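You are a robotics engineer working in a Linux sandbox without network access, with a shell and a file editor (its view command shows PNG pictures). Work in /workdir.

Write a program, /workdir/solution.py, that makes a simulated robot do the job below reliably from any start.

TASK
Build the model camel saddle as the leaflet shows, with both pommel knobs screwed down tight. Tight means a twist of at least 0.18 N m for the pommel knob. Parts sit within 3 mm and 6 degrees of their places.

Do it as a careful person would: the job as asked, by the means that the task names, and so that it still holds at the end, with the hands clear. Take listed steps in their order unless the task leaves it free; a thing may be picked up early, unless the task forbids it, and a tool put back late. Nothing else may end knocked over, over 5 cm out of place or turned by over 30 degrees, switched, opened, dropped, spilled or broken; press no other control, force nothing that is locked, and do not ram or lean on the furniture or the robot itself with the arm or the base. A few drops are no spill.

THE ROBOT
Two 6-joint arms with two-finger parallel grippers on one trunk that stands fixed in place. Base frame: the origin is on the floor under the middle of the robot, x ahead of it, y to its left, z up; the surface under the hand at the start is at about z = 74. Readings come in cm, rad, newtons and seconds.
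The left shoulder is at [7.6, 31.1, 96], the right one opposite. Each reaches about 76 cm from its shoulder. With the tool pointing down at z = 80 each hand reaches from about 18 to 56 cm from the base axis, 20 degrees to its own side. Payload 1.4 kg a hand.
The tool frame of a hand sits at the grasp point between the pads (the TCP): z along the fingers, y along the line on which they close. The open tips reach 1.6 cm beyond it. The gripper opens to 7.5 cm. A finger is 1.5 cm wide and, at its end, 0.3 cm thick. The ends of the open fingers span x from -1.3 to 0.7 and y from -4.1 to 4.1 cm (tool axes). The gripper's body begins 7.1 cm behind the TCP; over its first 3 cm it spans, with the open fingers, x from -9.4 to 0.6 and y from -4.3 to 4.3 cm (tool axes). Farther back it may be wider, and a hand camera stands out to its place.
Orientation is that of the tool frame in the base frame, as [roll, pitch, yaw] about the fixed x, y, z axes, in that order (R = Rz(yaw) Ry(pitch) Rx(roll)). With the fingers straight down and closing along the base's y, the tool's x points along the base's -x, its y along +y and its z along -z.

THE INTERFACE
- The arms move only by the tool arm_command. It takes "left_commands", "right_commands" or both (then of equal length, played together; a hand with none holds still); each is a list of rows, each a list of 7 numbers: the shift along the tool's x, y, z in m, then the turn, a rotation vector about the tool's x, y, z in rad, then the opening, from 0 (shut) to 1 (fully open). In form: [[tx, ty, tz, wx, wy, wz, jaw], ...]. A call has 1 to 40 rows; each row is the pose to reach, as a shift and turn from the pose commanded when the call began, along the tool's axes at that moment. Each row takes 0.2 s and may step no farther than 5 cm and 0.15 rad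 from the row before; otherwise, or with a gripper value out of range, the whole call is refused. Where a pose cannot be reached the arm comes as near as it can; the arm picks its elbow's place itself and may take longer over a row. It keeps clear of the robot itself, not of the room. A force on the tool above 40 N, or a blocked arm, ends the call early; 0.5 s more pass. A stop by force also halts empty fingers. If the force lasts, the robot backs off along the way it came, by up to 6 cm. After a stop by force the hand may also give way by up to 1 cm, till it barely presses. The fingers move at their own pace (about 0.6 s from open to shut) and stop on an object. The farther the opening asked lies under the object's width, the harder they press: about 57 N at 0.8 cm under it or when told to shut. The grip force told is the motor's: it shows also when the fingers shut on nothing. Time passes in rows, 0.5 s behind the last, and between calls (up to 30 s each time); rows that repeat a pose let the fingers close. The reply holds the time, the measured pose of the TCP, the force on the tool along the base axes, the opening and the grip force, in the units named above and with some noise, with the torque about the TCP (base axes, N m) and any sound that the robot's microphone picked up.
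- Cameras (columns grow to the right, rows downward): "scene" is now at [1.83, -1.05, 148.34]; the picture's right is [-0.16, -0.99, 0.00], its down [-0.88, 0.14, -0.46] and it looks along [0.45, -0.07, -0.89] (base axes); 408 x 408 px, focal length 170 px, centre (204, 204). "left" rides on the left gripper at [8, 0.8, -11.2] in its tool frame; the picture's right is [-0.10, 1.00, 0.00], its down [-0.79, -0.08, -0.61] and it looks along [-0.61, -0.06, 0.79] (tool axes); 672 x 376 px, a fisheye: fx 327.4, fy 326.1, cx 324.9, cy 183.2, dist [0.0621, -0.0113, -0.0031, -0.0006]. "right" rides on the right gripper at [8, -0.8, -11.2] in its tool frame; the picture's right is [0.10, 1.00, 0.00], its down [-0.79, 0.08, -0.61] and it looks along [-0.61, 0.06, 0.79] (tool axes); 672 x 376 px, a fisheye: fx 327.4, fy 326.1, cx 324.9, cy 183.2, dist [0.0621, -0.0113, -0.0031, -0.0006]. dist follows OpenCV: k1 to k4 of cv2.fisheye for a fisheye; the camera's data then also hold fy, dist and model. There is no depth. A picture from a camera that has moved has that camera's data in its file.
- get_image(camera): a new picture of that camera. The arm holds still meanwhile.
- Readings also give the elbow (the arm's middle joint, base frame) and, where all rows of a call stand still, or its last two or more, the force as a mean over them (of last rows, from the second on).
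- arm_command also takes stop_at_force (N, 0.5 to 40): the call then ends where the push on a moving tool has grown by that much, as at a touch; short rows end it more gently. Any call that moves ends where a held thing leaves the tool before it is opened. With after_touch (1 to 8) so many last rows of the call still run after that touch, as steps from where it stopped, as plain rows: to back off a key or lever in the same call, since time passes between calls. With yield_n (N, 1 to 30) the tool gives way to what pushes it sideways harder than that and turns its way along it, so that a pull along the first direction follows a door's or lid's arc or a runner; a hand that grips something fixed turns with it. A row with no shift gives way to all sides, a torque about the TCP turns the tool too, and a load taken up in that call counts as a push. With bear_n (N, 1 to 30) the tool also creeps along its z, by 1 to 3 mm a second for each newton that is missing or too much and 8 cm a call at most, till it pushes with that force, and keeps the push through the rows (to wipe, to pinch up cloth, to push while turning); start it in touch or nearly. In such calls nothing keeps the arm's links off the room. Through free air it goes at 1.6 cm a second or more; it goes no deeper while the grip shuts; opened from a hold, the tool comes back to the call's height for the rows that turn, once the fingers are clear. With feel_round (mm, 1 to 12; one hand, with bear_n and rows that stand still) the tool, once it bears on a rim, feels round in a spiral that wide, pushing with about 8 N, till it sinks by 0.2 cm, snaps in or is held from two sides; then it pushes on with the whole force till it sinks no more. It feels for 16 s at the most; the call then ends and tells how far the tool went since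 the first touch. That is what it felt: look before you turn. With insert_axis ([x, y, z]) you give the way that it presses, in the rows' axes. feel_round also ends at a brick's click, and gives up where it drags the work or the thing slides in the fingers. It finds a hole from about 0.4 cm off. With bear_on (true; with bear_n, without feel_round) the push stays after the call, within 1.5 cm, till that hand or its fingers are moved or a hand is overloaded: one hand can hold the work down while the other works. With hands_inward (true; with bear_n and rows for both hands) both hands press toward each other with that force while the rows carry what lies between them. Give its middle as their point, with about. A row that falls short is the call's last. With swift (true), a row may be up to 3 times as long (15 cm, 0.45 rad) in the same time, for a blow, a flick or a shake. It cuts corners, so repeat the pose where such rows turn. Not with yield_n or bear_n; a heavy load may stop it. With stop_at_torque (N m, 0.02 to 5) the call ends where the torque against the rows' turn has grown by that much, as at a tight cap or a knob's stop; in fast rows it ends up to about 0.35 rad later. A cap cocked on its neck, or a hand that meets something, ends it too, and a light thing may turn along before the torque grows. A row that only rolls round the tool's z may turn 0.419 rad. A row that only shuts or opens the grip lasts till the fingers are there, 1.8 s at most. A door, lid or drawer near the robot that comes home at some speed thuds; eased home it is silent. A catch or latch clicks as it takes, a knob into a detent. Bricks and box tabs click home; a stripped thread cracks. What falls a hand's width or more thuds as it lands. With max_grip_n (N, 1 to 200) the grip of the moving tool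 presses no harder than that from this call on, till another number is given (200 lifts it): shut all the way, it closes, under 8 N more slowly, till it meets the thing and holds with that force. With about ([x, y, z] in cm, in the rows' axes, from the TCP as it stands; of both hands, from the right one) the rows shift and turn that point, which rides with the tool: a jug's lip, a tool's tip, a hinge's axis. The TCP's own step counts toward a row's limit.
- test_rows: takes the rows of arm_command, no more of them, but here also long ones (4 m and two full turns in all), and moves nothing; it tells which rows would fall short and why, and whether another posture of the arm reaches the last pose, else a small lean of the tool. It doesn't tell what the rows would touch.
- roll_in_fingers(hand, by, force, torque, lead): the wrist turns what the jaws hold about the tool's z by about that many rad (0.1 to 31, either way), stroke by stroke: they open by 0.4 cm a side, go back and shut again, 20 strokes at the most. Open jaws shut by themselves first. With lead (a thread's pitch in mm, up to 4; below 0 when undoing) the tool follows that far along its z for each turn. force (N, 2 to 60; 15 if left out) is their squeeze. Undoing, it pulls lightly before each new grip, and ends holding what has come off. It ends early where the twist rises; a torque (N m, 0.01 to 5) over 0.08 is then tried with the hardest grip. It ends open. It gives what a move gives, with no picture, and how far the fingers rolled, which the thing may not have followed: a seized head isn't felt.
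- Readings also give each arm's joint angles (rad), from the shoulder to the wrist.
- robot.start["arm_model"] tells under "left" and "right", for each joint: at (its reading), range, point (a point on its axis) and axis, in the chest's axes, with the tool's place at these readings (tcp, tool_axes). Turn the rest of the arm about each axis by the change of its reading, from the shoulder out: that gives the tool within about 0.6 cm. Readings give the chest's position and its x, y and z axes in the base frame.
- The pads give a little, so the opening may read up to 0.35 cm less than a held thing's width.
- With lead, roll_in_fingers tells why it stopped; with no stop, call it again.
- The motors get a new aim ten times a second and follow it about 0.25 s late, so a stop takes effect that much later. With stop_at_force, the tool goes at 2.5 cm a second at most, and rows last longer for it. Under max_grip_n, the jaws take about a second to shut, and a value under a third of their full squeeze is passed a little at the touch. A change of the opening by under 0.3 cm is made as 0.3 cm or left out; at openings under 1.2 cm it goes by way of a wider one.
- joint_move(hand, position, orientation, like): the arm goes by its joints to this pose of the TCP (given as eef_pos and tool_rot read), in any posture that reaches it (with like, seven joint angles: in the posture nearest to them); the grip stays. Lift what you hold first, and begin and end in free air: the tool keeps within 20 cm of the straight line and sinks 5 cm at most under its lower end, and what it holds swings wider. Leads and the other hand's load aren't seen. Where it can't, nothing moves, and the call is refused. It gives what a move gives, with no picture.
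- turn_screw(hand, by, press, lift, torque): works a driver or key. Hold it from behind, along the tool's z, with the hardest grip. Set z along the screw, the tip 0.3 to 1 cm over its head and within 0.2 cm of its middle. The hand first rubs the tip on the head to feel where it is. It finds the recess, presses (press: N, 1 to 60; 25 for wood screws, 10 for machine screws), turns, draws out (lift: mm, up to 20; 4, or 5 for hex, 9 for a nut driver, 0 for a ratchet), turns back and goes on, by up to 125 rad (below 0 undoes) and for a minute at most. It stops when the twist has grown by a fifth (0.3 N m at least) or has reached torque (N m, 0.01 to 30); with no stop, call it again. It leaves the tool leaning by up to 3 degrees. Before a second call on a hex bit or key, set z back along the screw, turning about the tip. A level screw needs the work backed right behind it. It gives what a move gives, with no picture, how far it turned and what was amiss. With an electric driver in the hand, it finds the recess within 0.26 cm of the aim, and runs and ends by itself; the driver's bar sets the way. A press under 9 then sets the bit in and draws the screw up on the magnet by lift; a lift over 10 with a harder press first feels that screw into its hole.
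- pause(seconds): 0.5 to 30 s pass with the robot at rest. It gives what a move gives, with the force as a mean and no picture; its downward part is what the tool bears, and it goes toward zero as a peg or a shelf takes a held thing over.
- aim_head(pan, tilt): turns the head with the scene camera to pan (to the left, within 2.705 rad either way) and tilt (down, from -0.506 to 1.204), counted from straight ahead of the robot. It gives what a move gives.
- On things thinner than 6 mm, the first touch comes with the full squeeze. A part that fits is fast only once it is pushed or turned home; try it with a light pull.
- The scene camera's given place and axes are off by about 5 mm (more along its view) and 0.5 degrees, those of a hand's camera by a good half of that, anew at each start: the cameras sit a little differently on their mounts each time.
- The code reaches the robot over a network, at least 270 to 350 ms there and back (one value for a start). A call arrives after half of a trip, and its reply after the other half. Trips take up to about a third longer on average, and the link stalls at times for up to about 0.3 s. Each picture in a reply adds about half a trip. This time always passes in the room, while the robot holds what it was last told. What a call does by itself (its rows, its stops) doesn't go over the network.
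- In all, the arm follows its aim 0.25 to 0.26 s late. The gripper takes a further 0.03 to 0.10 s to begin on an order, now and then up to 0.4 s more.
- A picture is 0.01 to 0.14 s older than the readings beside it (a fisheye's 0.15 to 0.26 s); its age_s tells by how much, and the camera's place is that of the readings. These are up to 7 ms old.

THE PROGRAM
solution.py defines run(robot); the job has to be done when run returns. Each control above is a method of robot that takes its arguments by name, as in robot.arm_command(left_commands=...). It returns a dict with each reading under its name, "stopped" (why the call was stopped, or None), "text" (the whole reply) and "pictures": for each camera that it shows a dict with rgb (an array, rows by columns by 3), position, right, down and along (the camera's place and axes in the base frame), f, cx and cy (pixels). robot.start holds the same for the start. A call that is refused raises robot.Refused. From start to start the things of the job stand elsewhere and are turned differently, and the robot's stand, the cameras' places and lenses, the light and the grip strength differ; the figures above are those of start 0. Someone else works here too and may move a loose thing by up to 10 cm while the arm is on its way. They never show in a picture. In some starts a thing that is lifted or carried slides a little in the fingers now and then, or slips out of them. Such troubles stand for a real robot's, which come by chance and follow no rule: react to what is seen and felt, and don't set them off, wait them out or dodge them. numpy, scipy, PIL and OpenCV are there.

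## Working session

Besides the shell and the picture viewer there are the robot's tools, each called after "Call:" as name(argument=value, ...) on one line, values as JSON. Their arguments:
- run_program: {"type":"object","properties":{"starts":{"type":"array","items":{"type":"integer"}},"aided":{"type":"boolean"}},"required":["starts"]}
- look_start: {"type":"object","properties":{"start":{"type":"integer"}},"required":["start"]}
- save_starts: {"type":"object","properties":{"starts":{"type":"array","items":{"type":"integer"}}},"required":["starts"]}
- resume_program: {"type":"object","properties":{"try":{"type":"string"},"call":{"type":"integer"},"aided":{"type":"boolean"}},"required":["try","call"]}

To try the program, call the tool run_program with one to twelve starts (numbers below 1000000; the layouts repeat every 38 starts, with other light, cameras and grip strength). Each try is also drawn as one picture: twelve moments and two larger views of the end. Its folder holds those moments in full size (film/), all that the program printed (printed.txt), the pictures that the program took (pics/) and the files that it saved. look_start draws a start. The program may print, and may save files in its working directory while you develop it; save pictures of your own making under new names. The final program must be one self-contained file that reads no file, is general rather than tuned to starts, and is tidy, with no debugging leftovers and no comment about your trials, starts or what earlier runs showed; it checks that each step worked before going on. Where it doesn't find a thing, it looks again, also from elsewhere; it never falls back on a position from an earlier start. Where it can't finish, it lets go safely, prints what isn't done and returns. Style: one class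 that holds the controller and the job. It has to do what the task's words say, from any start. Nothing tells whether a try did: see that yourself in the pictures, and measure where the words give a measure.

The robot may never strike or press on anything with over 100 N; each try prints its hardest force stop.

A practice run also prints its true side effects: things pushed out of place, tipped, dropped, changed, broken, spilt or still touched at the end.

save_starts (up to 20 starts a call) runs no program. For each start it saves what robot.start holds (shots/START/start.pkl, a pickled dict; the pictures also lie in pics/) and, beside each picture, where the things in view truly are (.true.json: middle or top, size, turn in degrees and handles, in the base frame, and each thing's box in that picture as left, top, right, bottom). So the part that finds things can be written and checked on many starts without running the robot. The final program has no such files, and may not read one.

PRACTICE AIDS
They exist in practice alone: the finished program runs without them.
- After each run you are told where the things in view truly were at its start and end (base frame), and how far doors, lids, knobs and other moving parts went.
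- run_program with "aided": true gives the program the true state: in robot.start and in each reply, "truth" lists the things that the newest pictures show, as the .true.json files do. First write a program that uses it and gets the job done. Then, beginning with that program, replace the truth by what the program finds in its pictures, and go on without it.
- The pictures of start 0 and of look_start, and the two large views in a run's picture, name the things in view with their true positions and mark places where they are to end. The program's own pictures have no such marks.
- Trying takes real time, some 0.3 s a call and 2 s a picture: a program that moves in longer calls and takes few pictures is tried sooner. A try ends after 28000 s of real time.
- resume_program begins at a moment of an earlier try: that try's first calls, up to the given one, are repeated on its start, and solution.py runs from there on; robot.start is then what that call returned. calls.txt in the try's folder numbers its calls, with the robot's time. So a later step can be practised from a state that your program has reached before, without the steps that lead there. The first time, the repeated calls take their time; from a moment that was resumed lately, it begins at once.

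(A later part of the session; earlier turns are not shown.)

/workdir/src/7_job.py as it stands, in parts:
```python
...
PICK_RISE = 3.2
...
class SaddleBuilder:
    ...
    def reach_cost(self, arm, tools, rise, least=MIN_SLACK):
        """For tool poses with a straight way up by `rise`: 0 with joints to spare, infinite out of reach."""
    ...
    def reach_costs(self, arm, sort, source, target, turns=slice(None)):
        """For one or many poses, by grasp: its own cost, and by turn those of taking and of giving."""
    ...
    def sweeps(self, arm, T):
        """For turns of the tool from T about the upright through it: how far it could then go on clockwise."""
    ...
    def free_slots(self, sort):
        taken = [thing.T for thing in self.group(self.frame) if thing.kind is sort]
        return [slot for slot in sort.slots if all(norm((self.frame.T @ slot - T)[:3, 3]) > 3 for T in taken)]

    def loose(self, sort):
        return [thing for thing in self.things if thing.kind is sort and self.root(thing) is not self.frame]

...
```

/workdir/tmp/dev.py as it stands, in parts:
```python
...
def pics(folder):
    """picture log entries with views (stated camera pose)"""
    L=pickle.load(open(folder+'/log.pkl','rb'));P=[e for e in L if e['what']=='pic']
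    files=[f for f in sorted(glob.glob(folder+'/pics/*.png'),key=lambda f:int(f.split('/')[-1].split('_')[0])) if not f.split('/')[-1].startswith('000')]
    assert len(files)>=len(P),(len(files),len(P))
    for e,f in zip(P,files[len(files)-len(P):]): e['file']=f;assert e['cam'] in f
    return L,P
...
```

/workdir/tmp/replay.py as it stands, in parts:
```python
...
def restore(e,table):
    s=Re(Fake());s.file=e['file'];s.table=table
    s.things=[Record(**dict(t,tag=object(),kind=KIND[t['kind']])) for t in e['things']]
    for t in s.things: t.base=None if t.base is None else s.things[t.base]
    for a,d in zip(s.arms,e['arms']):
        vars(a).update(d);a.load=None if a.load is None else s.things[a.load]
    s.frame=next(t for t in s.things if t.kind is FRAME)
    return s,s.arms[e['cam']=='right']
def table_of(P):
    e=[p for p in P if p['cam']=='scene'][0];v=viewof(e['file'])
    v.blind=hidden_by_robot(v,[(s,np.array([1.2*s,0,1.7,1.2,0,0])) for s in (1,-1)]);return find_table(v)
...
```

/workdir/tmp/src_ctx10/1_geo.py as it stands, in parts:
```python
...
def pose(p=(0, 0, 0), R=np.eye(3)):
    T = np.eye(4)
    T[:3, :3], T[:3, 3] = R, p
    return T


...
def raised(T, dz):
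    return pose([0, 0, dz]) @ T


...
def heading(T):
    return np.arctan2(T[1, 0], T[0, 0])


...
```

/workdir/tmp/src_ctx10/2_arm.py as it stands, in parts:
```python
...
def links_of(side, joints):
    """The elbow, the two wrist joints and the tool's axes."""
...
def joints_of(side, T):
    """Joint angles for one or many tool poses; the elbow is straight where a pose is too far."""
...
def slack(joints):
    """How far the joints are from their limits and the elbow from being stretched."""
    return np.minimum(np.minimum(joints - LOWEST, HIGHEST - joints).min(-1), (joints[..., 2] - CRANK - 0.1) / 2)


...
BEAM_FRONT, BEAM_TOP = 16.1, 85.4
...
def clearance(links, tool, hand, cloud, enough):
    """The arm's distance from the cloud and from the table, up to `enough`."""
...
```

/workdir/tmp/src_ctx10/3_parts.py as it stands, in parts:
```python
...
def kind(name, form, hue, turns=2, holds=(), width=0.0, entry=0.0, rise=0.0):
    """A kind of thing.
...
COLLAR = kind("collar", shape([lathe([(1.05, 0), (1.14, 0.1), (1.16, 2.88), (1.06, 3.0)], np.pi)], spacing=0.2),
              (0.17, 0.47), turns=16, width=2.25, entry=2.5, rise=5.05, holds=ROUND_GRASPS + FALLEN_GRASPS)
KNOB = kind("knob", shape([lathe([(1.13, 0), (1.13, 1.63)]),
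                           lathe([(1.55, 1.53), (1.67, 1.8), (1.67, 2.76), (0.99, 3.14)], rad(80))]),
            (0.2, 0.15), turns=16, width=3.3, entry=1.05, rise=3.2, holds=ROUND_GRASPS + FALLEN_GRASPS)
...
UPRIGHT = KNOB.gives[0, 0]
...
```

```bash
cd /workdir && ls runs/039_start627 | head -20; grep -n "collar" runs/039_start627/notes.txt | cut -c1-200 | head -20; cat > tmp/r627.py <<'E'
exec(open('tmp/replay.py').read().split("if __name__")[0])
L,P=pics('runs/039_start627')
for e in (P[8],P[len(P)//2],P[-1]):
    s,arm=restore(e,table_of(P))
    print(e['n'],[(t.kind.name,np.round(t.T[:2,3],1).tolist()) for t in s.things if t.T is not None and not t.base])
s.site=s.frame.T
c=[t for t in s.loose(COLLAR)][0]
tg=s.frame.T@s.free_slots(COLLAR)[0]
print(tg[:3,3],BEAM_FRONT,BEAM_TOP)
cloud=s.cloud([c])
for arm in s.arms:
    r=s.reach_costs(arm,COLLAR,c.T,tg)
    print(arm.name,r.own,np.round(r.first,1),np.round(r.second.min(-1),1))
    for i in range(len(r.own)):
        for j in np.where(np.isfinite(r.first[i]))[0]:
            T=c.T@COLLAR.takes[i][j]
            print(i,j,[round(clearance(links_of(arm.side,joints_of(arm.side,raised(T,h)))[0],raised(T,h),COLLAR.hand,cloud,5),2) for h in (0,1.6,3.2)],round(float(slack(joints_of(arm.side,T))),2))
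E
python3 tmp/r627.py
```

```text
calls.txt
film
film.png
log.pkl
notes.txt
pics
printed.txt
solution.py
11:[201]   match l cam [ 0.   0.1  0.1 -0.1  0.  -0. ] frame:0.73/0.71n286d0.0 seat:0.77/0.76n41d0.1 knob!!:0.24/0.05n8d0.0 collar:0.88/0.83n18d0.2 0.3s
16:[286]   match r cam [ 0.1  0.2 -0.1  0.4  0.1 -0. ] icerack:0.79/0.77n182d0.1 collar:0.94/0.91n16d0.1 collar!!:0.02/0.02n14d0.0 0.1s
30:[381] PICK l collar [23. 33.] at [0. 0.] pitch 0 yaw 68 cost 1.0
31:[410]   match l cam [-0.   0.   0.   0.1  0.   0. ] frame:0.74/0.72n628d0.0 knob!!:0.50/0.37n11d0.0 collar:0.91/0.87n17d0.0 0.2s
32:[412]   match l cam [ 0.  -0.   0.  -0.1  0.   0. ] frame:0.75/0.72n621d0.0 knob!!:0.46/0.30n10d0.0 collar:0.91/0.88n18d0.0 0.2s
33:[418]   match l cam [ 0. -0. -0.  0.  0. -0.] frame:0.74/0.71n626d0.0 knob!!:0.53/0.35n9d0.0 collar:0.88/0.83n18d0.0 0.2s
44:[438]  truth frame [36.0, 5.1] -89.0  arch[-8.8   0.05  0.9 ] y0 t0 lattice[-0.1 -6.   0.9] y0 t0 arch[ 8.8  -0.05  0.9 ] y0 t0 lattice[0.  6.  0.9] y0 t0 collar[-8.7   0.05 13.4 ] y-16 t0 seat[-0.
29 [('leaflet', [68.7, 12.0]), ('frame', [42.4, 6.2]), ('arch rack', [38.8, 33.1]), ('lattice rack', [47.4, -21.0]), ('seat', [30.2, -19.7]), ('knob', [60.0, -36.6]), ('knob', [41.6, -41.1]), ('collar', [20.1, 7.3]), ('collar', [0.0, 0.0])]
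215 [('leaflet', [68.7, 12.0]), ('frame', [36.5, 5.7]), ('arch rack', [38.7, 32.8]), ('arch', [36.6, 14.5]), ('lattice rack', [47.5, -21.0]), ('seat', [30.4, -19.7]), ('knob', [60.0, -36.8]), ('knob', [41.7, -41.2]), ('collar', [20.3, 7.3]), ('collar', [23.3, 32.8])]
425 [('leaflet', [68.7, 12.0]), ('frame', [36.5, 5.7]), ('arch rack', [38.6, 32.9]), ('lattice rack', [47.5, -21.0]), ('knob', [60.1, -36.6]), ('knob', [41.6, -41.1]), ('collar', [20.3, 7.4])]
[36.45 -3.09 87.4 ] 16.1 85.4
left [0.   0.24 0.36 0.66 0.84 1.   1.26 1.36 1.76 2.31 2.45 2.65 2.93 4.79 4.92 5.08 6.14 7.83 8.44] [[1.1 1.1 inf inf inf inf inf inf inf inf inf inf inf inf inf inf]
 [inf inf inf inf inf inf inf inf inf inf inf inf inf inf inf inf]
 [0.1 0.1 inf inf inf inf inf inf inf inf inf inf inf inf inf 0. ]
 [inf inf inf inf inf inf inf inf inf inf inf inf inf inf inf inf]
 [0.1 0.1 inf inf inf inf inf inf inf inf inf inf inf inf inf 0.1]
 [1.1 1.1 inf inf inf inf inf inf inf inf inf inf inf inf inf inf]
 [inf inf inf inf inf inf inf inf inf inf inf inf inf inf inf inf]
 [0.1 0.1 inf inf inf inf inf inf inf inf inf inf inf inf inf 0. ]
 [inf inf inf inf inf inf inf inf inf inf inf inf inf inf inf inf]
 [inf inf inf inf inf inf inf inf inf inf 0.5 inf inf inf inf inf]
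 [inf inf inf inf inf inf inf inf inf inf 0.8 inf inf inf inf inf]
 [inf inf inf inf inf inf inf inf inf inf 3.2 inf inf inf inf inf]
 [inf inf inf inf inf inf inf inf inf inf inf inf inf inf inf inf]
 [inf inf inf inf inf inf inf inf inf inf inf inf inf inf inf inf]
 [0.1 0.1 inf inf inf inf inf inf inf inf inf inf inf inf inf 0.5]
 [0.1 0.1 inf inf inf inf inf inf inf inf inf inf inf inf inf 1.8]
 [inf inf inf inf inf inf inf inf inf inf inf inf inf inf inf inf]
 [inf inf inf inf inf inf inf inf inf inf inf inf inf inf inf inf]
 [inf inf inf inf inf inf inf inf inf inf inf inf inf inf inf inf]] [inf 0.  0.2 0.  0.2 inf 0.  0.3 0.  0.  0.  0.  0.  0.  0.2 0.2 0.  inf inf]
0 0 [np.float64(0.14), np.float64(0.74), np.float64(1.75)] 0.8
0 1 [np.float64(-0.5), np.float64(0.74), np.float64(1.17)] 0.74
2 0 [np.float64(-1.43), np.float64(-0.97), np.float64(-0.78)] 0.8
2 1 [np.float64(-1.56), np.float64(-0.98), np.float64(-0.79)] 0.88
2 15 [np.float64(-1.54), np.float64(-0.94), np.float64(-0.8)] 0.68
4 0 [np.float64(-4.01), np.float64(-3.41), np.float64(-2.21)] 0.56
4 1 [np.float64(-3.04), np.float64(-2.48), np.float64(-1.7)] 0.8
4 15 [np.float64(-3.26), np.float64(-2.6), np.float64(-1.63)] 0.39
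5 0 [np.float64(0.14), np.float64(1.54), np.float64(1.75)] 0.81
5 1 [np.float64(-0.06), np.float64(1.17), np.float64(1.31)] 0.74
7 0 [np.float64(-1.25), np.float64(-0.98), np.float64(-0.25)] 0.78
7 1 [np.float64(-1.37), np.float64(-0.81), np.float64(-0.29)] 0.88
7 15 [np.float64(-1.35), np.float64(-0.81), np.float64(-0.25)] 0.66
9 10 [np.float64(-1.53), np.float64(-1.17), np.float64(-0.81)] 0.28
10 10 [np.float64(-1.53), np.float64(-1.17), np.float64(-0.81)] 0.23
11 10 [np.float64(-1.53), np.float64(-1.25), np.float64(-1.02)] 0.15
14 0 [np.float64(-3.9), np.float64(-3.87), np.float64(-2.85)] 0.48
14 1 [np.float64(-3.79), np.float64(-3.0), np.float64(-2.3)] 0.74
14 15 [np.float64(-4.06), np.float64(-3.37), np.float64(-2.29)] 0.31
15 0 [np.float64(-4.1), np.float64(-3.92), np.float64(-3.54)] 0.41
15 1 [np.float64(-4.05), np.float64(-3.44), np.float64(-2.87)] 0.68
15 15 [np.float64(-4.02), np.float64(-4.01), np.float64(-3.25)] 0.22
right [0.   0.24 0.36 0.66 0.84 1.   1.26 1.36 1.76 2.31 2.45 2.65 2.93 4.79 4.92 5.08 6.14 7.83 8.44] [[1.1 inf inf inf inf inf inf inf inf inf inf inf inf inf inf inf]
 [inf inf inf inf inf inf inf inf inf inf inf inf inf inf inf inf]
 [1.1 0.1 inf inf inf inf inf inf inf inf inf inf inf inf inf 1.1]
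 [inf inf inf inf inf inf inf 0.2 inf inf inf inf inf inf inf inf]
 [0.2 inf inf inf inf inf inf inf inf inf inf inf inf inf inf 0.1]
 [1.1 inf inf inf inf inf inf inf inf inf inf inf inf inf inf inf]
 [inf inf inf inf inf inf inf 0.3 inf inf inf inf inf inf inf inf]
 [1.1 0.2 inf inf inf inf inf inf inf inf inf inf inf inf inf 1.1]
 [inf inf inf inf inf inf inf 1.4 inf inf inf inf inf inf inf inf]
 [inf inf inf inf inf inf 0.1 0.4 inf inf inf inf inf inf inf inf]
 [inf inf inf inf inf inf 0.1 0.6 inf inf inf inf inf inf inf inf]
 [inf inf inf inf inf inf 0.1 1.2 inf inf inf inf inf inf inf inf]
 [inf inf inf inf inf inf 0.1 inf inf inf inf inf inf inf inf inf]
 [inf inf inf inf inf inf inf inf inf inf inf inf inf inf inf inf]
 [0.7 inf inf inf inf inf inf inf inf inf inf inf inf inf inf 0.1]
 [2.7 inf inf inf inf inf inf inf inf inf inf inf inf inf inf 0.1]
 [inf inf inf inf inf inf inf inf inf inf inf inf inf inf inf inf]
 [inf inf inf inf inf inf inf inf inf inf inf inf inf inf inf inf]
 [inf inf inf inf inf inf inf inf inf inf inf inf inf inf inf inf]] [0.3 0.  0.2 0.  0.2 0.4 0.  0.2 0.  0.  0.  0.  0.  0.  0.2 0.2 inf inf inf]
0 0 [np.float64(0.14), np.float64(0.74), np.float64(1.75)] 0.63
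2 0 [np.float64(-1.43), np.float64(-0.97), np.float64(-0.78)] 0.5
2 1 [np.float64(-1.56), np.float64(-0.98), np.float64(-0.79)] 0.31
2 15 [np.float64(-1.54), np.float64(-0.94), np.float64(-0.8)] 0.65
3 7 [np.float64(-1.29), np.float64(-0.45), np.float64(-1.3)] 0.39
4 0 [np.float64(-3.91), np.float64(-3.41), np.float64(-2.21)] 0.27
4 15 [np.float64(-3.01), np.float64(-2.6), np.float64(-1.63)] 0.59
5 0 [np.float64(0.14), np.float64(1.54), np.float64(1.75)] 0.63
6 7 [np.float64(-2.23), np.float64(-1.85), np.float64(-1.01)] 0.23
7 0 [np.float64(-1.25), np.float64(-0.98), np.float64(-0.25)] 0.5
7 1 [np.float64(-1.37), np.float64(-0.81), np.float64(-0.29)] 0.29
7 15 [np.float64(-1.35), np.float64(-0.81), np.float64(-0.25)] 0.65
8 7 [np.float64(-2.23), np.float64(-1.99), np.float64(-1.64)] 0.08
9 6 [np.float64(-2.3), np.float64(-2.21), np.float64(-1.82)] 0.74
9 7 [np.float64(-1.89), np.float64(-1.08), np.float64(-1.5)] 0.19
10 6 [np.float64(-2.3), np.float64(-2.24), np.float64(-2.12)] 0.7
10 7 [np.float64(-1.95), np.float64(-1.29), np.float64(-1.44)] 0.14
11 6 [np.float64(-2.3), np.float64(-2.3), np.float64(-2.12)] 0.62
11 7 [np.float64(-1.96), np.float64(-1.32), np.float64(-1.43)] 0.08
12 6 [np.float64(-2.3), np.float64(-2.3), np.float64(-2.22)] 0.53
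14 0 [np.float64(-3.9), np.float64(-3.87), np.float64(-2.85)] 0.19
14 15 [np.float64(-3.9), np.float64(-3.37), np.float64(-2.29)] 0.57
15 0 [np.float64(-3.93), np.float64(-3.9), np.float64(-3.54)] 0.09
15 15 [np.float64(-4.17), np.float64(-4.13), np.float64(-3.25)] 0.55
```

```bash
cd /workdir && cat src/3_parts.py
```

```text
# ---------------------------------------------------------------- the things

DIAMOND = 2.635


def frame_shape():
    rails = [box([0, 6 * s, 1.2], [24.98, 3.26, 2.4], 0.2) for s in BOTH]
    bars = [box([11 * s, 0, 0.7], [1.85, 10, 1.4], 0.15) for s in BOTH]
    mortises = [edge for i in BOTH for j in BOTH for x, length, width in ((8.8, 1.38, 1.8), (5.0, 1.74, 1.0))
                for edge in rim_of_hole(rectangle(i * x, j * 6.0, 2.4, length, width))]
    return shape(rails + bars, mortises)


def lattice_shape():
    bars = [box([0, 0, 6.69], [13.58, 1.28, 1.14]), box([0, 0, 1.9], [13.54, 1.28, 0.8])]
    sticks = [rod([3.05 * s - 2.42 * t, 0, 2.35], [3.05 * s + 2.42 * t, 0, 6.17], 0.31) for s in BOTH for t in BOTH]
    return shape(bars + sticks, hidden=[box([5 * s, 0, 0.75], [1.6, 0.9, 1.5]) for s in BOTH])


def arch_shape():
    outlines = ([(4.84, 1.5), (7.16, 1.5), (7.16, 6.73), (4.84, 6.46), (4.84, 5.96)],
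                [(4.84, 5.96), (7.16, 6.73), (2.6, 11.28), (0, 11.28), (0, 9.0)])
    legs = [solid([(0.865 * t, s * y, z) for y, z in outline for t in BOTH]) for outline in outlines for s in BOTH]
    post = [lathe([(0.78, 11.2), (0.78, 15.0)]), lathe([(0.3, 14.9), (0.3, 16.35), (0.18, 16.55)])]
    return shape(legs + post, hidden=[box([0, 6 * s, 0.75], [1.3, 1.75, 1.5]) for s in BOTH])


def seat_shape():
    half = [(10.78, 0), (10.78, 1.69), (9.78, 2.69), (8.8, 2.69), (7.8, 2.69), (6.8, 2.69), (6.8, 0)]
    outer = half + [(x, -y) for x, y in half[5:0:-1]]
    inner = ring(0.93, 0, (8.8, 0), 12)[:, :2]
    ends = [solid([(s * x, y, z) for x, y in (outer[k - 1], outer[k], inner[k - 1], inner[k]) for z in (0, 1.14)])
            for k in range(12) for s in BOTH]
    diamond = np.array([[1, 0, 0], [0, 0.92, 0], [-1, 0, 0], [0, -0.92, 0]])
    pattern = [edge for x in DIAMOND * np.arange(-2, 3) for loop in (0.71 * diamond, 1.29 * diamond[::-1])
               for edge in rim_of_hole(loop + [x, 0, 2.7])]
    return shape(ends + [box([0, 0, 0.57], [13.6, 5.38, 1.14]), box([0, 0, 1.65], [13.03, 5.13, 2], 0.45)], pattern)


def grasps(spots, pitches, yaws=(0,), leans=(0,)):
    """(cost, tool on taking, tool when holding) in the thing's axes, for spots (x, y, z, cost) and angles in degrees.

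    The pitch is forward, about the closing line. A lean is sideways: the thing follows it once it is lifted.
    """
    return [(spot[3] + abs(pitch) / 100 + (pitch / 50) ** 2 + abs(yaw) / 80 + abs(lean) / 10,
             *(pose(spot[:3], rx(rad(angle)) @ rz(rad(yaw)) @ ry(-rad(pitch)) @ DOWN) for angle in (lean, 0)))
            for spot, pitch, yaw, lean in product(spots, pitches, yaws, leans)]


def kind(name, form, hue, turns=2, holds=(), width=0.0, entry=0.0, rise=0.0):
    """A kind of thing.

    `hue`: how red and how yellow it is (None for white); `turns`: the count of its poses that look alike;
    `width`: the jaws' opening on it; `entry`: the depth of its fit; `rise`: the height it is fitted from.
    """
    opening = min(width + 2.4, FULL_OPENING)
    turns = np.array([pose(R=rz(2 * np.pi * i / turns)) for i in range(turns)])
    holds = sorted(holds, key=lambda hold: hold[0])
    takes, gives = (np.array([turns @ hold[i] for hold in holds]) for i in (1, 2))
    return Record(name=name, form=form, hue=hue, turns=turns, round=len(turns) > 2, entry=entry, rise=rise,
                  costs=np.array([hold[0] for hold in holds]), takes=takes, gives=gives,
                  awkward=np.zeros(gives.shape[:2]), slots=[], falls=[],
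                  width=width, opening=opening, hand=hand_solids(opening))


def on_end(sort, T):
    """Whether a thing at this pose looks alike from all sides."""
    return sort.round and abs(T[2, 2]) > 0.9


FRAME = kind("frame", frame_shape(), (0.27, 0.09), width=3.2,
             holds=grasps([(x, 6 * s, 2.0, abs(x) / 8) for x in (0, -3, 3, -6) for s in BOTH], (-20, 0, 20, 35, 45)))
LATTICE = kind("side lattice", lattice_shape(), (0.22, 0.08), width=1.22, entry=1.5, rise=3.6,
               holds=grasps([(x, 0, 6.7, abs(x + 1.5) / 5) for x in (-1.5, 0, -3.5, -5.3, 2)], range(-20, 61, 10))
               + grasps([(-1.5, 0, 6.7, 1.2), (-5.3, 0, 6.7, 1.6)], (0, 20, 40), leans=(-22, -15, -8, 8, 15, 22)))
ARCH = kind("arch", arch_shape(), (0.2, 0.3), width=1.56, entry=1.5, rise=3.6,
            holds=grasps([(0, 0, 13.4, 0)], (-15, 0, 15, 30, 45, 55, 63, 70, 77), (0, -30, 30, -55, 55)))
SEAT = kind("seat", seat_shape(), (0.36, -0.04), width=5.3, entry=3.75, rise=6.3,
            holds=grasps([(x, 0, 1.95, abs(x + 3) / 5) for x in (-3, -4.8, -1, 1, 4)], range(-20, 51, 10)))
ROUND_GRASPS = (grasps([(0, 0, 2.3, 0)], (-35, -20, 0, 15, 30, 45, 55)) + grasps([(0, 0, 3.1, 1)], (-20, 0))
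                + grasps([(-0.8, 0, 3.0, 1)], (46, 49, 53, 58)))
FALLEN_GRASPS = (grasps([(0.8, 0, 2.9, 4)], (-41, -37)) + grasps([(-0.7, 0, 2.3, 2)], (72, 90, 115))
                 + grasps([(0.7, 0, 1.2, 0)], (-128,)))
COLLAR = kind("collar", shape([lathe([(1.05, 0), (1.14, 0.1), (1.16, 2.88), (1.06, 3.0)], np.pi)], spacing=0.2),
              (0.17, 0.47), turns=16, width=2.25, entry=2.5, rise=5.05, holds=ROUND_GRASPS + FALLEN_GRASPS)
KNOB = kind("knob", shape([lathe([(1.13, 0), (1.13, 1.63)]),
                           lathe([(1.55, 1.53), (1.67, 1.8), (1.67, 2.76), (0.99, 3.14)], rad(80))]),
            (0.2, 0.15), turns=16, width=3.3, entry=1.05, rise=3.2, holds=ROUND_GRASPS + FALLEN_GRASPS)
ARCH_RACK = kind("arch rack", shape([box([0, 0, 1.32], [11, 15.92, 2.64], 0.16)]), (0.07, -0.04))
LATTICE_RACK = kind("lattice rack", shape([box([0, 0, 1.28], [14.94, 9.96, 2.56])]), (0.07, -0.04))
LEAFLET = kind("leaflet", shape([solid([(21.05 * s, y + t, z) for s in BOTH for t in (0, 0.3)
                                        for y, z in ((-9.5, 0.5), (5.25, 26.55))])], spacing=0.7), None, turns=1)
LEAFLET.form.dark = False
UPRIGHT = KNOB.gives[0, 0]
HOOKS = np.array([half_turn @ pose([8.8 * i - 0.15, 3.85 * j, 1.9], DOWN)
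                  for half_turn, i, j in product(SEAT.turns, BOTH, BOTH)])

# Costs of fitting, by grasp and turn: a hand that is pitched far or faces outward looks over the frame.
SEAT.awkward += 50 * np.maximum(-SEAT.gives[..., 2, 0] - 0.2, 0) ** 2
ARCH.awkward += 6 * np.maximum(ARCH.gives[..., 0, 2] / ARCH.gives[..., 2, 2] - 0.3, 0)
ARCH.awkward[(ARCH.awkward > 1.3) | (ARCH.gives[..., 2, 2] > -0.5)] = np.inf
ARCH.awkward += 50 * np.maximum(ARCH.gives[..., 2, 2] + 0.85, 0) ** 2
# A camera that does not stand out beyond a lattice's end sees only its upper bar.
LATTICE.awkward += 0.4 * np.clip(9.3 - np.abs(LATTICE.gives[..., 0, :] @ [8, 0, -11.2, 1]), 0, 3)

# How round parts may lie after a fall: on their side or, a knob, on its head.
COLLAR.falls = [pose([-1.5, 0, 1.15], ry(rad(90)))]
KNOB.falls = [pose([-1.5, 0, 1.07], ry(rad(72))), pose([-1.5, 0, 1.67], ry(rad(90))), pose([0, 0, 3.14], ry(np.pi))]

# Where parts stand in the axes of what carries them.
RACKS = [(ARCH_RACK, ARCH, [pose([3.2 * s, 0, 1.1]) for s in BOTH]),
         (LATTICE_RACK, LATTICE, [pose([0, 3.0 * s, 1.1]) for s in BOTH])]
KNOB_SEAT = 16.4
LATTICE.slots = [pose([0, 6 * s, 0.9]) for s in BOTH]
ARCH.slots = [half_turn @ pose([-8.8, 0, 0.9]) for half_turn in ARCH.turns]
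SEAT.slots = [pose([0, 0, 12.2])]
COLLAR.slots = [pose([8.8 * s, 0, 13.4]) for s in BOTH]
KNOB.slots = [pose([8.8 * s, 0, KNOB_SEAT]) for s in BOTH]
STEPS = (LATTICE, ARCH, SEAT, COLLAR, KNOB)
```

```bash
cd /workdir && grep -H "found .* moved" runs/0[23]*/notes.txt | awk '{for(i=1;i<=NF;i++) if($i=="moved" && $(i+1)>3 && $(i+1)<50) print}' | cut -c6-120; ls runs | grep -c "^0[23]"; cat tmp/simall.sh; sed -n 1,200p tmp/sim.py
```

```text
027_start32/notes.txt:[68] found frame [58.3  4. ] right moved 9.9 err 0.5
028_start394/notes.txt:[64] found seat [24.9  3.1] None moved 3.5 err 0.7
028_start394/notes.txt:[278] found collar [53.7 30.5] left moved 9.6 err 0.6
029_start425/notes.txt:[422] found knob [ 39.2 -23.6] right moved 9.6 err 0.3
029_start426/notes.txt:[337] found frame [40.4  9.2] right moved 6.4 err 0.3
029_start432/notes.txt:[143] found seat [25.3  3. ] None moved 4.3 err 0.3
029_start436/notes.txt:[62] found knob [67.5  3.3] left moved 4.4 err 0.4
030_start435/notes.txt:[659] found knob [61.5 -7.6] right moved 3.2 err 0.5
031_start458/notes.txt:[301] found collar [21.9 49.6] left moved 6.8 err 0.5
031_start467/notes.txt:[624] found knob [53.2 -5.3] left moved 9.9 err 0.4
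032_start456/notes.txt:[174] found collar [61.  27.4] left moved 7.4 err 0.1
032_start467/notes.txt:[58] found knob [38.2  3.2] left moved 7.9 err 0.2
033_start502/notes.txt:[280] found seat [ 26.1 -26.9] None moved 4.9 err 0.5
033_start504/notes.txt:[51] found frame [42.9 -3.6] right moved 8.9 err 0.4
033_start507/notes.txt:[243] found seat [ 54.1 -12.7] None moved 6.5 err 0.9
033_start508/notes.txt:[68] found seat [25.2  2.7] None moved 3.9 err 0.5
033_start508/notes.txt:[281] found collar [44.9 29.4] left moved 9.4 err 0.1
033_start509/notes.txt:[944] found frame [33.9 14.2] left moved 5.9 err 0.3
035_start467/notes.txt:[69] found knob [ 24.2 -25.3] right moved 4.3 err 3.1
035_start467/notes.txt:[80] found knob [ 24.4 -29.4] right moved 4.2 err 2.5
035_start467/notes.txt:[203] found collar [30.8 34.3] left moved 4.3 err 1.8
036_start557/notes.txt:[78] found frame [38.5  5.5] left moved 4.4 err 0.1
036_start557/notes.txt:[582] found collar [26.6 49.9] left moved 9.8 err 0.1
036_start565/notes.txt:[350] found knob [ 50.4 -36.8] right moved 7.5 err 1.4
036_start568/notes.txt:[386] found collar [23.1 36.6] right moved 27.9 err 2.0
036_start568/notes.txt:[490] found knob [ 62.3 -21.9] right moved 9.6 err 0.6
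038_start608/notes.txt:[50] found frame [42.3 -1.6] left moved 5.5 err 0.3
038_start608/notes.txt:[78] found frame [42.2 -1.5] right moved 3.3 err 0.4
038_start613/notes.txt:[391] found seat [ 48.1 -45.3] None moved 3.4 err 1.1
038_start618/notes.txt:[47] found frame [31.7 -6.8] None moved 5.0 err 0.4
039_start622/notes.txt:[78] found seat [25.1  3.2] None moved 3.5 err 0.7
039_start624/notes.txt:[390] found knob [ 37.7 -11.6] right moved 9.3 err 0.4
039_start625/notes.txt:[411] found knob [ 31.1 -10.5] right moved 9.8 err 0.4
039_start626/notes.txt:[290] found seat [ 36.4 -23.4] None moved 9.5 err 0.6
039_start627/notes.txt:[304] found seat [ 22.4 -18. ] None moved 8.0 err 1.0
039_start628/notes.txt:[41] found seat [ 23.  -14.7] right moved 7.8 err 0.7
039_start629/notes.txt:[279] found seat [ 26.4 -30.6] None moved 9.6 err 0.5
112
export OMP_NUM_THREADS=1 OPENBLAS_NUM_THREADS=1
python3 tmp/${3:-sim}.py "list($1)[::2]" $2 > tmp/o1.txt 2>&1 &
python3 tmp/${3:-sim}.py "list($1)[1::2]" $2 > tmp/o2.txt 2>&1; wait; sort -s -n tmp/o1.txt tmp/o2.txt | grep -v "^   *[~^a-z]"
exec(open('/workdir/tmp/dev.py').read())
import io,contextlib,traceback
LAY=pickle.load(open('/workdir/tmp/layouts.pkl','rb'))
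START=pickle.load(open('/workdir/shots/0/start.pkl','rb'))
class Fake:
    class Refused(Exception): pass
    start=START
    def pause(s,**k): return None
class Sim(SaddleBuilder):
    def __init__(s,n,seed=0,push=None):
        super().__init__(Fake()); L=LAY[n]; s.out=[]; s.rng=np.random.default_rng(seed+100*n); s.push=push; s.views_n=[]
        lf=L['leaflet'] if L['leaflet'] is not None else pose([74,-2,TABLE],rz(rad(-90)))
        T={k:list(v) for k,v in L['T'].items()}; T['leaflet']=[lf]
        if len(T['collar'])<2: T['collar'].append(pose([35,42,TABLE]))
        for t in s.things:
            if not t.base: s.shift(t,T[t.kind.name].pop()); t.lost=0.
        top=np.vstack([apply(lf,[[x,y,0] for x in (-52,52) for y in (-52,11)])]+[apply(t.T,ring(5,0)) for t in s.things if not t.base and t.kind is not LEAFLET])
        s.table=solid(np.vstack([top-99*UP,top+99*UP]))
        for a in s.arms:
            a.read=a.aim=tool_of(a.side,PARKED*[a.side,1,1,1,1,1]); a.calibrated=True
            a.errors=ERROR_SIGMA*s.rng.normal(size=len(ERROR_SIGMA))*(seed>0); a.errors[-6:]=0
    def note(s,r): return super().note(r) if r else r
    def send(s,arm,path,touch=False,**o):
        q=np.array(path)
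        if np.minimum(q-LOWEST,HIGHEST-q).min()<-.03: s.out.append('LIMIT%.2f'%np.minimum(q-LOWEST,HIGHEST-q).min())
        arm.read=arm.aim=tool_of(arm.side,path[-1])
    def set_jaw(s,arm,width): arm.jaw=float(np.clip(width/7.5,0,1)); arm.width=width
    def shut_on(s,arm,t,lean=0): arm.jaw=0; arm.width=t.kind.width
    def draw_out(s,seat):
        s.out.append('HOOK'); super().draw_out(seat); seat.lost=0.; a=[a for a in s.arms if not s.parked(a)][0]
        seat.T=pose([1.7,0,0])@seat.T@pose(R=rz(-.38*np.sign(a.read[1,3]-seat.T[1,3])))
    def hand_view(s,arm):
        v=Record(**vars(arm.lens)); v.T=s.tool(arm)@arm.mount; v.arm=arm; v.blind=None; return v
    def match(s,view,things,search=0):
        for t in things: t.seen=None
    def look(s,arm,thing,search=0,strict=0):
        v=s.hand_view(arm); v.seen=True
        for t in s.standing(): t.seen=None
        return v
    def come_down(s,arm,thing,goal,heights,*a):
        s.glide(arm,raised(goal(),heights[-1])); v=s.hand_view(arm); v.blind=hidden_by_hand(v,arm.mount,arm.width); G=s.group(s.root(thing))
        n=sum(visible_edges(v,p.kind.form,p.T,s.bodies([p])).weight.sum() for p in G)
        if n<(16 if s.root(thing).kind.round else 80): s.out.append(f'VIEW{n:.0f}')
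        return True
    def measure_hold(s,v): pass
    def check_seat(s,v,t): pass
    def screw(s,arm,knob,take):
        s.out[-1]+=f's{s.widest_sweep(arm,knob.T@take)[1]:.1f}'; knob.tight=True; s.set_jaw(arm,5.7); s.move(arm,raised(s.tool(arm),PICK_RISE))
    def pick(s,plan,slot=None,errand=None):
        p=-np.degrees(np.arcsin(plan.hold[2,0]));ln=np.degrees(gap(plan.take,plan.hold)[1])
        s.out.append(f"{'' if errand is None else '>'}{plan.thing.kind.name.split()[-1][0].upper()}{plan.arm.name[0]}{round(p)}{f'~{ln:.0f}' if ln>1 else ''}"+(f"({errand[0,3]:.0f},{errand[1,3]:.0f},{np.degrees(heading(errand))%180:.0f})" if errand is not None else '')+(f'c{plan.cost:.1f}' if plan.cost>2.5 else ''))
        super().pick(plan,slot,errand)
    def approach(s,arm,thing,goal):
        if s.push and s.push(s,s.root(thing),arm):
            s.push=None; t=s.root(thing); cloud=s.cloud(s.group(t)+[arm.load])
            for _ in range(200):
                T=pose(rz(s.rng.uniform(0,7))@[9,0,0])@t.T@pose(R=rz(s.rng.normal(0,.2)))
                if depth_in(t.kind.form.hull,apply(inv(T),cloud)).max()<-1.5 and depth_in(s.table,apply(T,t.kind.form.hull.corners)).min()>0: break
            s.shift(t,T); s.out.append(f'[push {t.kind.name.split()[-1]} {T[0,3]:.0f},{T[1,3]:.0f}]'); raise RuntimeError('pushed')
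        return super().approach(arm,thing,goal)
    def attempt(s,action,*a):
        if action==s.retreat: return super().attempt(action,*a)
        def g(*a):
            try: action(*a)
            except RuntimeError as x:
                if str(x)!='pushed': s.out.append('!'+str(x)[:34].replace(' ','_')+'@'+'<'.join(f.name for f in traceback.extract_tb(x.__traceback__)[::-1][1:3]))
                if s.troubles>=2 and str(x)!='pushed': s.troubles=99
                raise
        return super().attempt(g,*a)
def trial(n,seed=0,push=None):
    s=Sim(n,seed,push); t0=time.time()
    with contextlib.redirect_stdout(io.StringIO()): s.build()
    o=[x for i,x in enumerate(s.out) if x[0]!='!' or x not in s.out[:i]]
    print(f"{n:2d} {'FAIL' if s.undone() else 'ok'} {time.time()-t0:.0f}s",' '.join(o),flush=True); return s
if __name__=='__main__':
    for n in eval(sys.argv[1]): trial(n,int(sys.argv[2]) if len(sys.argv)>2 else 0)
```

```bash
cd /workdir && ls tmp/sim*; cat src/2_arm.py | sed -n 1,75p; cat > tmp/r621.py <<'E'
exec(open('tmp/replay.py').read().split("if __name__")[0])
for d in ('runs/039_start621','runs/039_start623'):
    L,P=pics(d)
    s,arm=restore(P[-1],table_of(P))
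    print(d,np.round(s.frame.T[:2,3],1),np.degrees(heading(s.frame.T)))
    tg=s.frame.T@s.free_slots(KNOB)[0]
    for dx in range(0,7):
        T=pose([dx,0,0])@tg
        print(np.round(T[:3,3],1),[[int(np.isfinite(s.reach_cost(a,T@KNOB.gives[0],PICK_RISE,l)).sum()) for l in (.06,.02,0)] for a in s.arms],[round(s.sweeps(a,T@UPRIGHT)[1].max(),1) for a in s.arms])
E
python3 tmp/r621.py
```

```text
tmp/sim.py
tmp/simall.out
tmp/simall.sh
tmp/simfall.py
# ---------------------------------------------------------------- the arm

UPPER_ARM, FOREARM, CRANK, WRIST = 26.4, np.hypot(24.5, 6), np.arctan2(6, 24.5), 7.4
HAND = np.array([4.4, 0, 16.63])
LOWEST = np.array([-2.5, -1.536, 0.035, -1.536, -1.536, -2.059])
HIGHEST = np.array([2.5, 2.059, 3.054, 1.536, 1.536, 2.059])
FULL_OPENING = 7.5


def shoulder_of(side):
    return np.array([6.0, 30.0 * side, 96.0])


def links_of(side, joints):
    """The elbow, the two wrist joints and the tool's axes."""
    swing, lift, bend, nod, tilt, roll = joints
    angles = np.array([lift, lift + bend - CRANK, lift + bend + nod])
    lengths = np.array([UPPER_ARM, FOREARM, WRIST])
    out, up = 2 + np.cumsum(lengths * np.sin(angles)), np.cumsum(lengths * np.cos(angles))
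    points = shoulder_of(side) + np.array([out * np.cos(swing), out * np.sin(swing), up]).T
    return points, rz(swing) @ ry(angles[2] - np.pi) @ rx(tilt) @ rz(roll) @ DOWN


def tool_of(side, joints):
    points, R = links_of(side, joints)
    return pose(points[2] + R @ HAND, R)


def joints_of(side, T):
    """Joint angles for one or many tool poses; the elbow is straight where a pose is too far."""
    x, y, z = np.moveaxis(T[..., :3, 3] - T[..., :3, :3] @ HAND - shoulder_of(side), -1, 0)
    swing = np.arctan2(y, x)
    c, s = np.cos(swing)[..., None], np.sin(swing)[..., None]
    first, second, third = np.moveaxis(T[..., :3, :3] @ DOWN, -2, 0)
    first, second = c * first + s * second, c * second - s * first
    lean = np.arctan2(first[..., 2], third[..., 2])
    out, up = np.hypot(x, y) - 2 + WRIST * np.sin(lean), z + WRIST * np.cos(lean)
    elbow = np.arccos(np.clip((out ** 2 + up ** 2 - UPPER_ARM ** 2 - FOREARM ** 2) / (2 * UPPER_ARM * FOREARM), -1, 1))
    lift = np.arctan2(out, up) - np.arctan2(FOREARM * np.sin(elbow), UPPER_ARM + FOREARM * np.cos(elbow))
    return np.stack([swing, lift, elbow + CRANK, lean + np.pi - lift - elbow - CRANK,
                     -np.arcsin(np.clip(second[..., 2], -1, 1)), np.arctan2(second[..., 0], second[..., 1])], -1)


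def slack(joints):
    """How far the joints are from their limits and the elbow from being stretched."""
    return np.minimum(np.minimum(joints - LOWEST, HIGHEST - joints).min(-1), (joints[..., 2] - CRANK - 0.1) / 2)


def finger_shape():
    """One finger, its pad at y = 0."""
    levels = [[(x, y, z) for x in (front, back) for y in (0, thickness)] for z, front, back, thickness in
              ((1.53, 0.63, -0.61, 0.26), (-1.39, 0.82, -2.71, 0.63), (-5.0, 0.88, -5.02, 2.07))]
    form = shape([solid(levels[0] + levels[1], np.pi), solid(levels[1] + levels[2], np.pi)],
                 hidden=[box([-4.25, 1.1, -6.05], [10.3, 2.2, 2.1])], spacing=0.15)
    form.length[form.P[:, 2] < -4.3] = 0
    return form


FINGER = finger_shape()
PALM = box([-4.2, 0, -8.6], [10.8, 9.0, 3.2])
HAND_BODY = [PALM, box([-4.4, 0, -16], [7.4, 7.4, 12]),
             solid([(x, 2.3 * s, z) for s in BOTH
                    for x, z in ((10.6, -14), (10, -11.3), (7.2, -9.4), (-1, -10), (-1, -17))])]
BEAM_FRONT, BEAM_TOP = 16.1, 85.4
BEAM = shape([box([BEAM_FRONT - 4, 0, BEAM_TOP - 3], [8, 88, 6])]
             + [rod([6, 30 * s, 85], [6, 30 * s, 99], 6.5) for s in BOTH], spacing=0.5)
BEAM_SHADE = shape([box([BEAM_FRONT - 13.5, 0, BEAM_TOP - 2.5], [30, 88, 6])], spacing=5)
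HAND_MARKS = np.array([[x, y * s, z] for s in BOTH for x, y, z in
                       ((10.4, 2.3, -11.5), (0.9, 5.95, -5), (0.9, 5.95, -7.1), (-9.4, 5.95, -6), (0.65, 4, 1.5))])


def finger_poses(width):
    return [pose([0, s * width / 2, 0], np.diag([1, s, 1])) for s in BOTH]


runs/039_start621 [37.1  2.3] 121.524704772933
[41.7 -5.2 90.4] [[0, 0, 0], [4, 6, 6]] [np.float64(-0.1), np.float64(1.1)]
[42.7 -5.2 90.4] [[0, 0, 0], [4, 4, 5]] [np.float64(-0.1), np.float64(0.9)]
[43.7 -5.2 90.4] [[0, 0, 0], [2, 4, 4]] [np.float64(-0.1), np.float64(0.7)]
[44.7 -5.2 90.4] [[0, 0, 0], [1, 2, 3]] [np.float64(-0.1), np.float64(0.5)]
[45.7 -5.2 90.4] [[0, 0, 0], [1, 1, 2]] [np.float64(-0.1), np.float64(0.2)]
[46.7 -5.2 90.4] [[0, 0, 0], [0, 1, 1]] [np.float64(-0.1), np.float64(0.1)]
[47.7 -5.2 90.4] [[0, 0, 0], [0, 0, 0]] [np.float64(-0.1), np.float64(-0.1)]
runs/039_start623 [39.4  5.8] 44.93627985057473
[45.6 12.1 90.4] [[4, 6, 6], [0, 0, 0]] [np.float64(1.1), np.float64(-0.1)]
[46.6 12.1 90.4] [[3, 4, 4], [0, 0, 0]] [np.float64(0.9), np.float64(-0.1)]
[47.6 12.1 90.4] [[2, 3, 4], [0, 0, 0]] [np.float64(0.7), np.float64(-0.1)]
[48.6 12.1 90.4] [[1, 2, 2], [0, 0, 0]] [np.float64(0.4), np.float64(-0.1)]
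[49.6 12.1 90.4] [[0, 1, 1], [0, 0, 0]] [np.float64(0.2), np.float64(-0.1)]
[50.6 12.1 90.4] [[0, 0, 0], [0, 0, 0]] [np.float64(0.0), np.float64(-0.1)]
[51.6 12.1 90.4] [[0, 0, 0], [0, 0, 0]] [np.float64(-0.1), np.float64(-0.1)]
```

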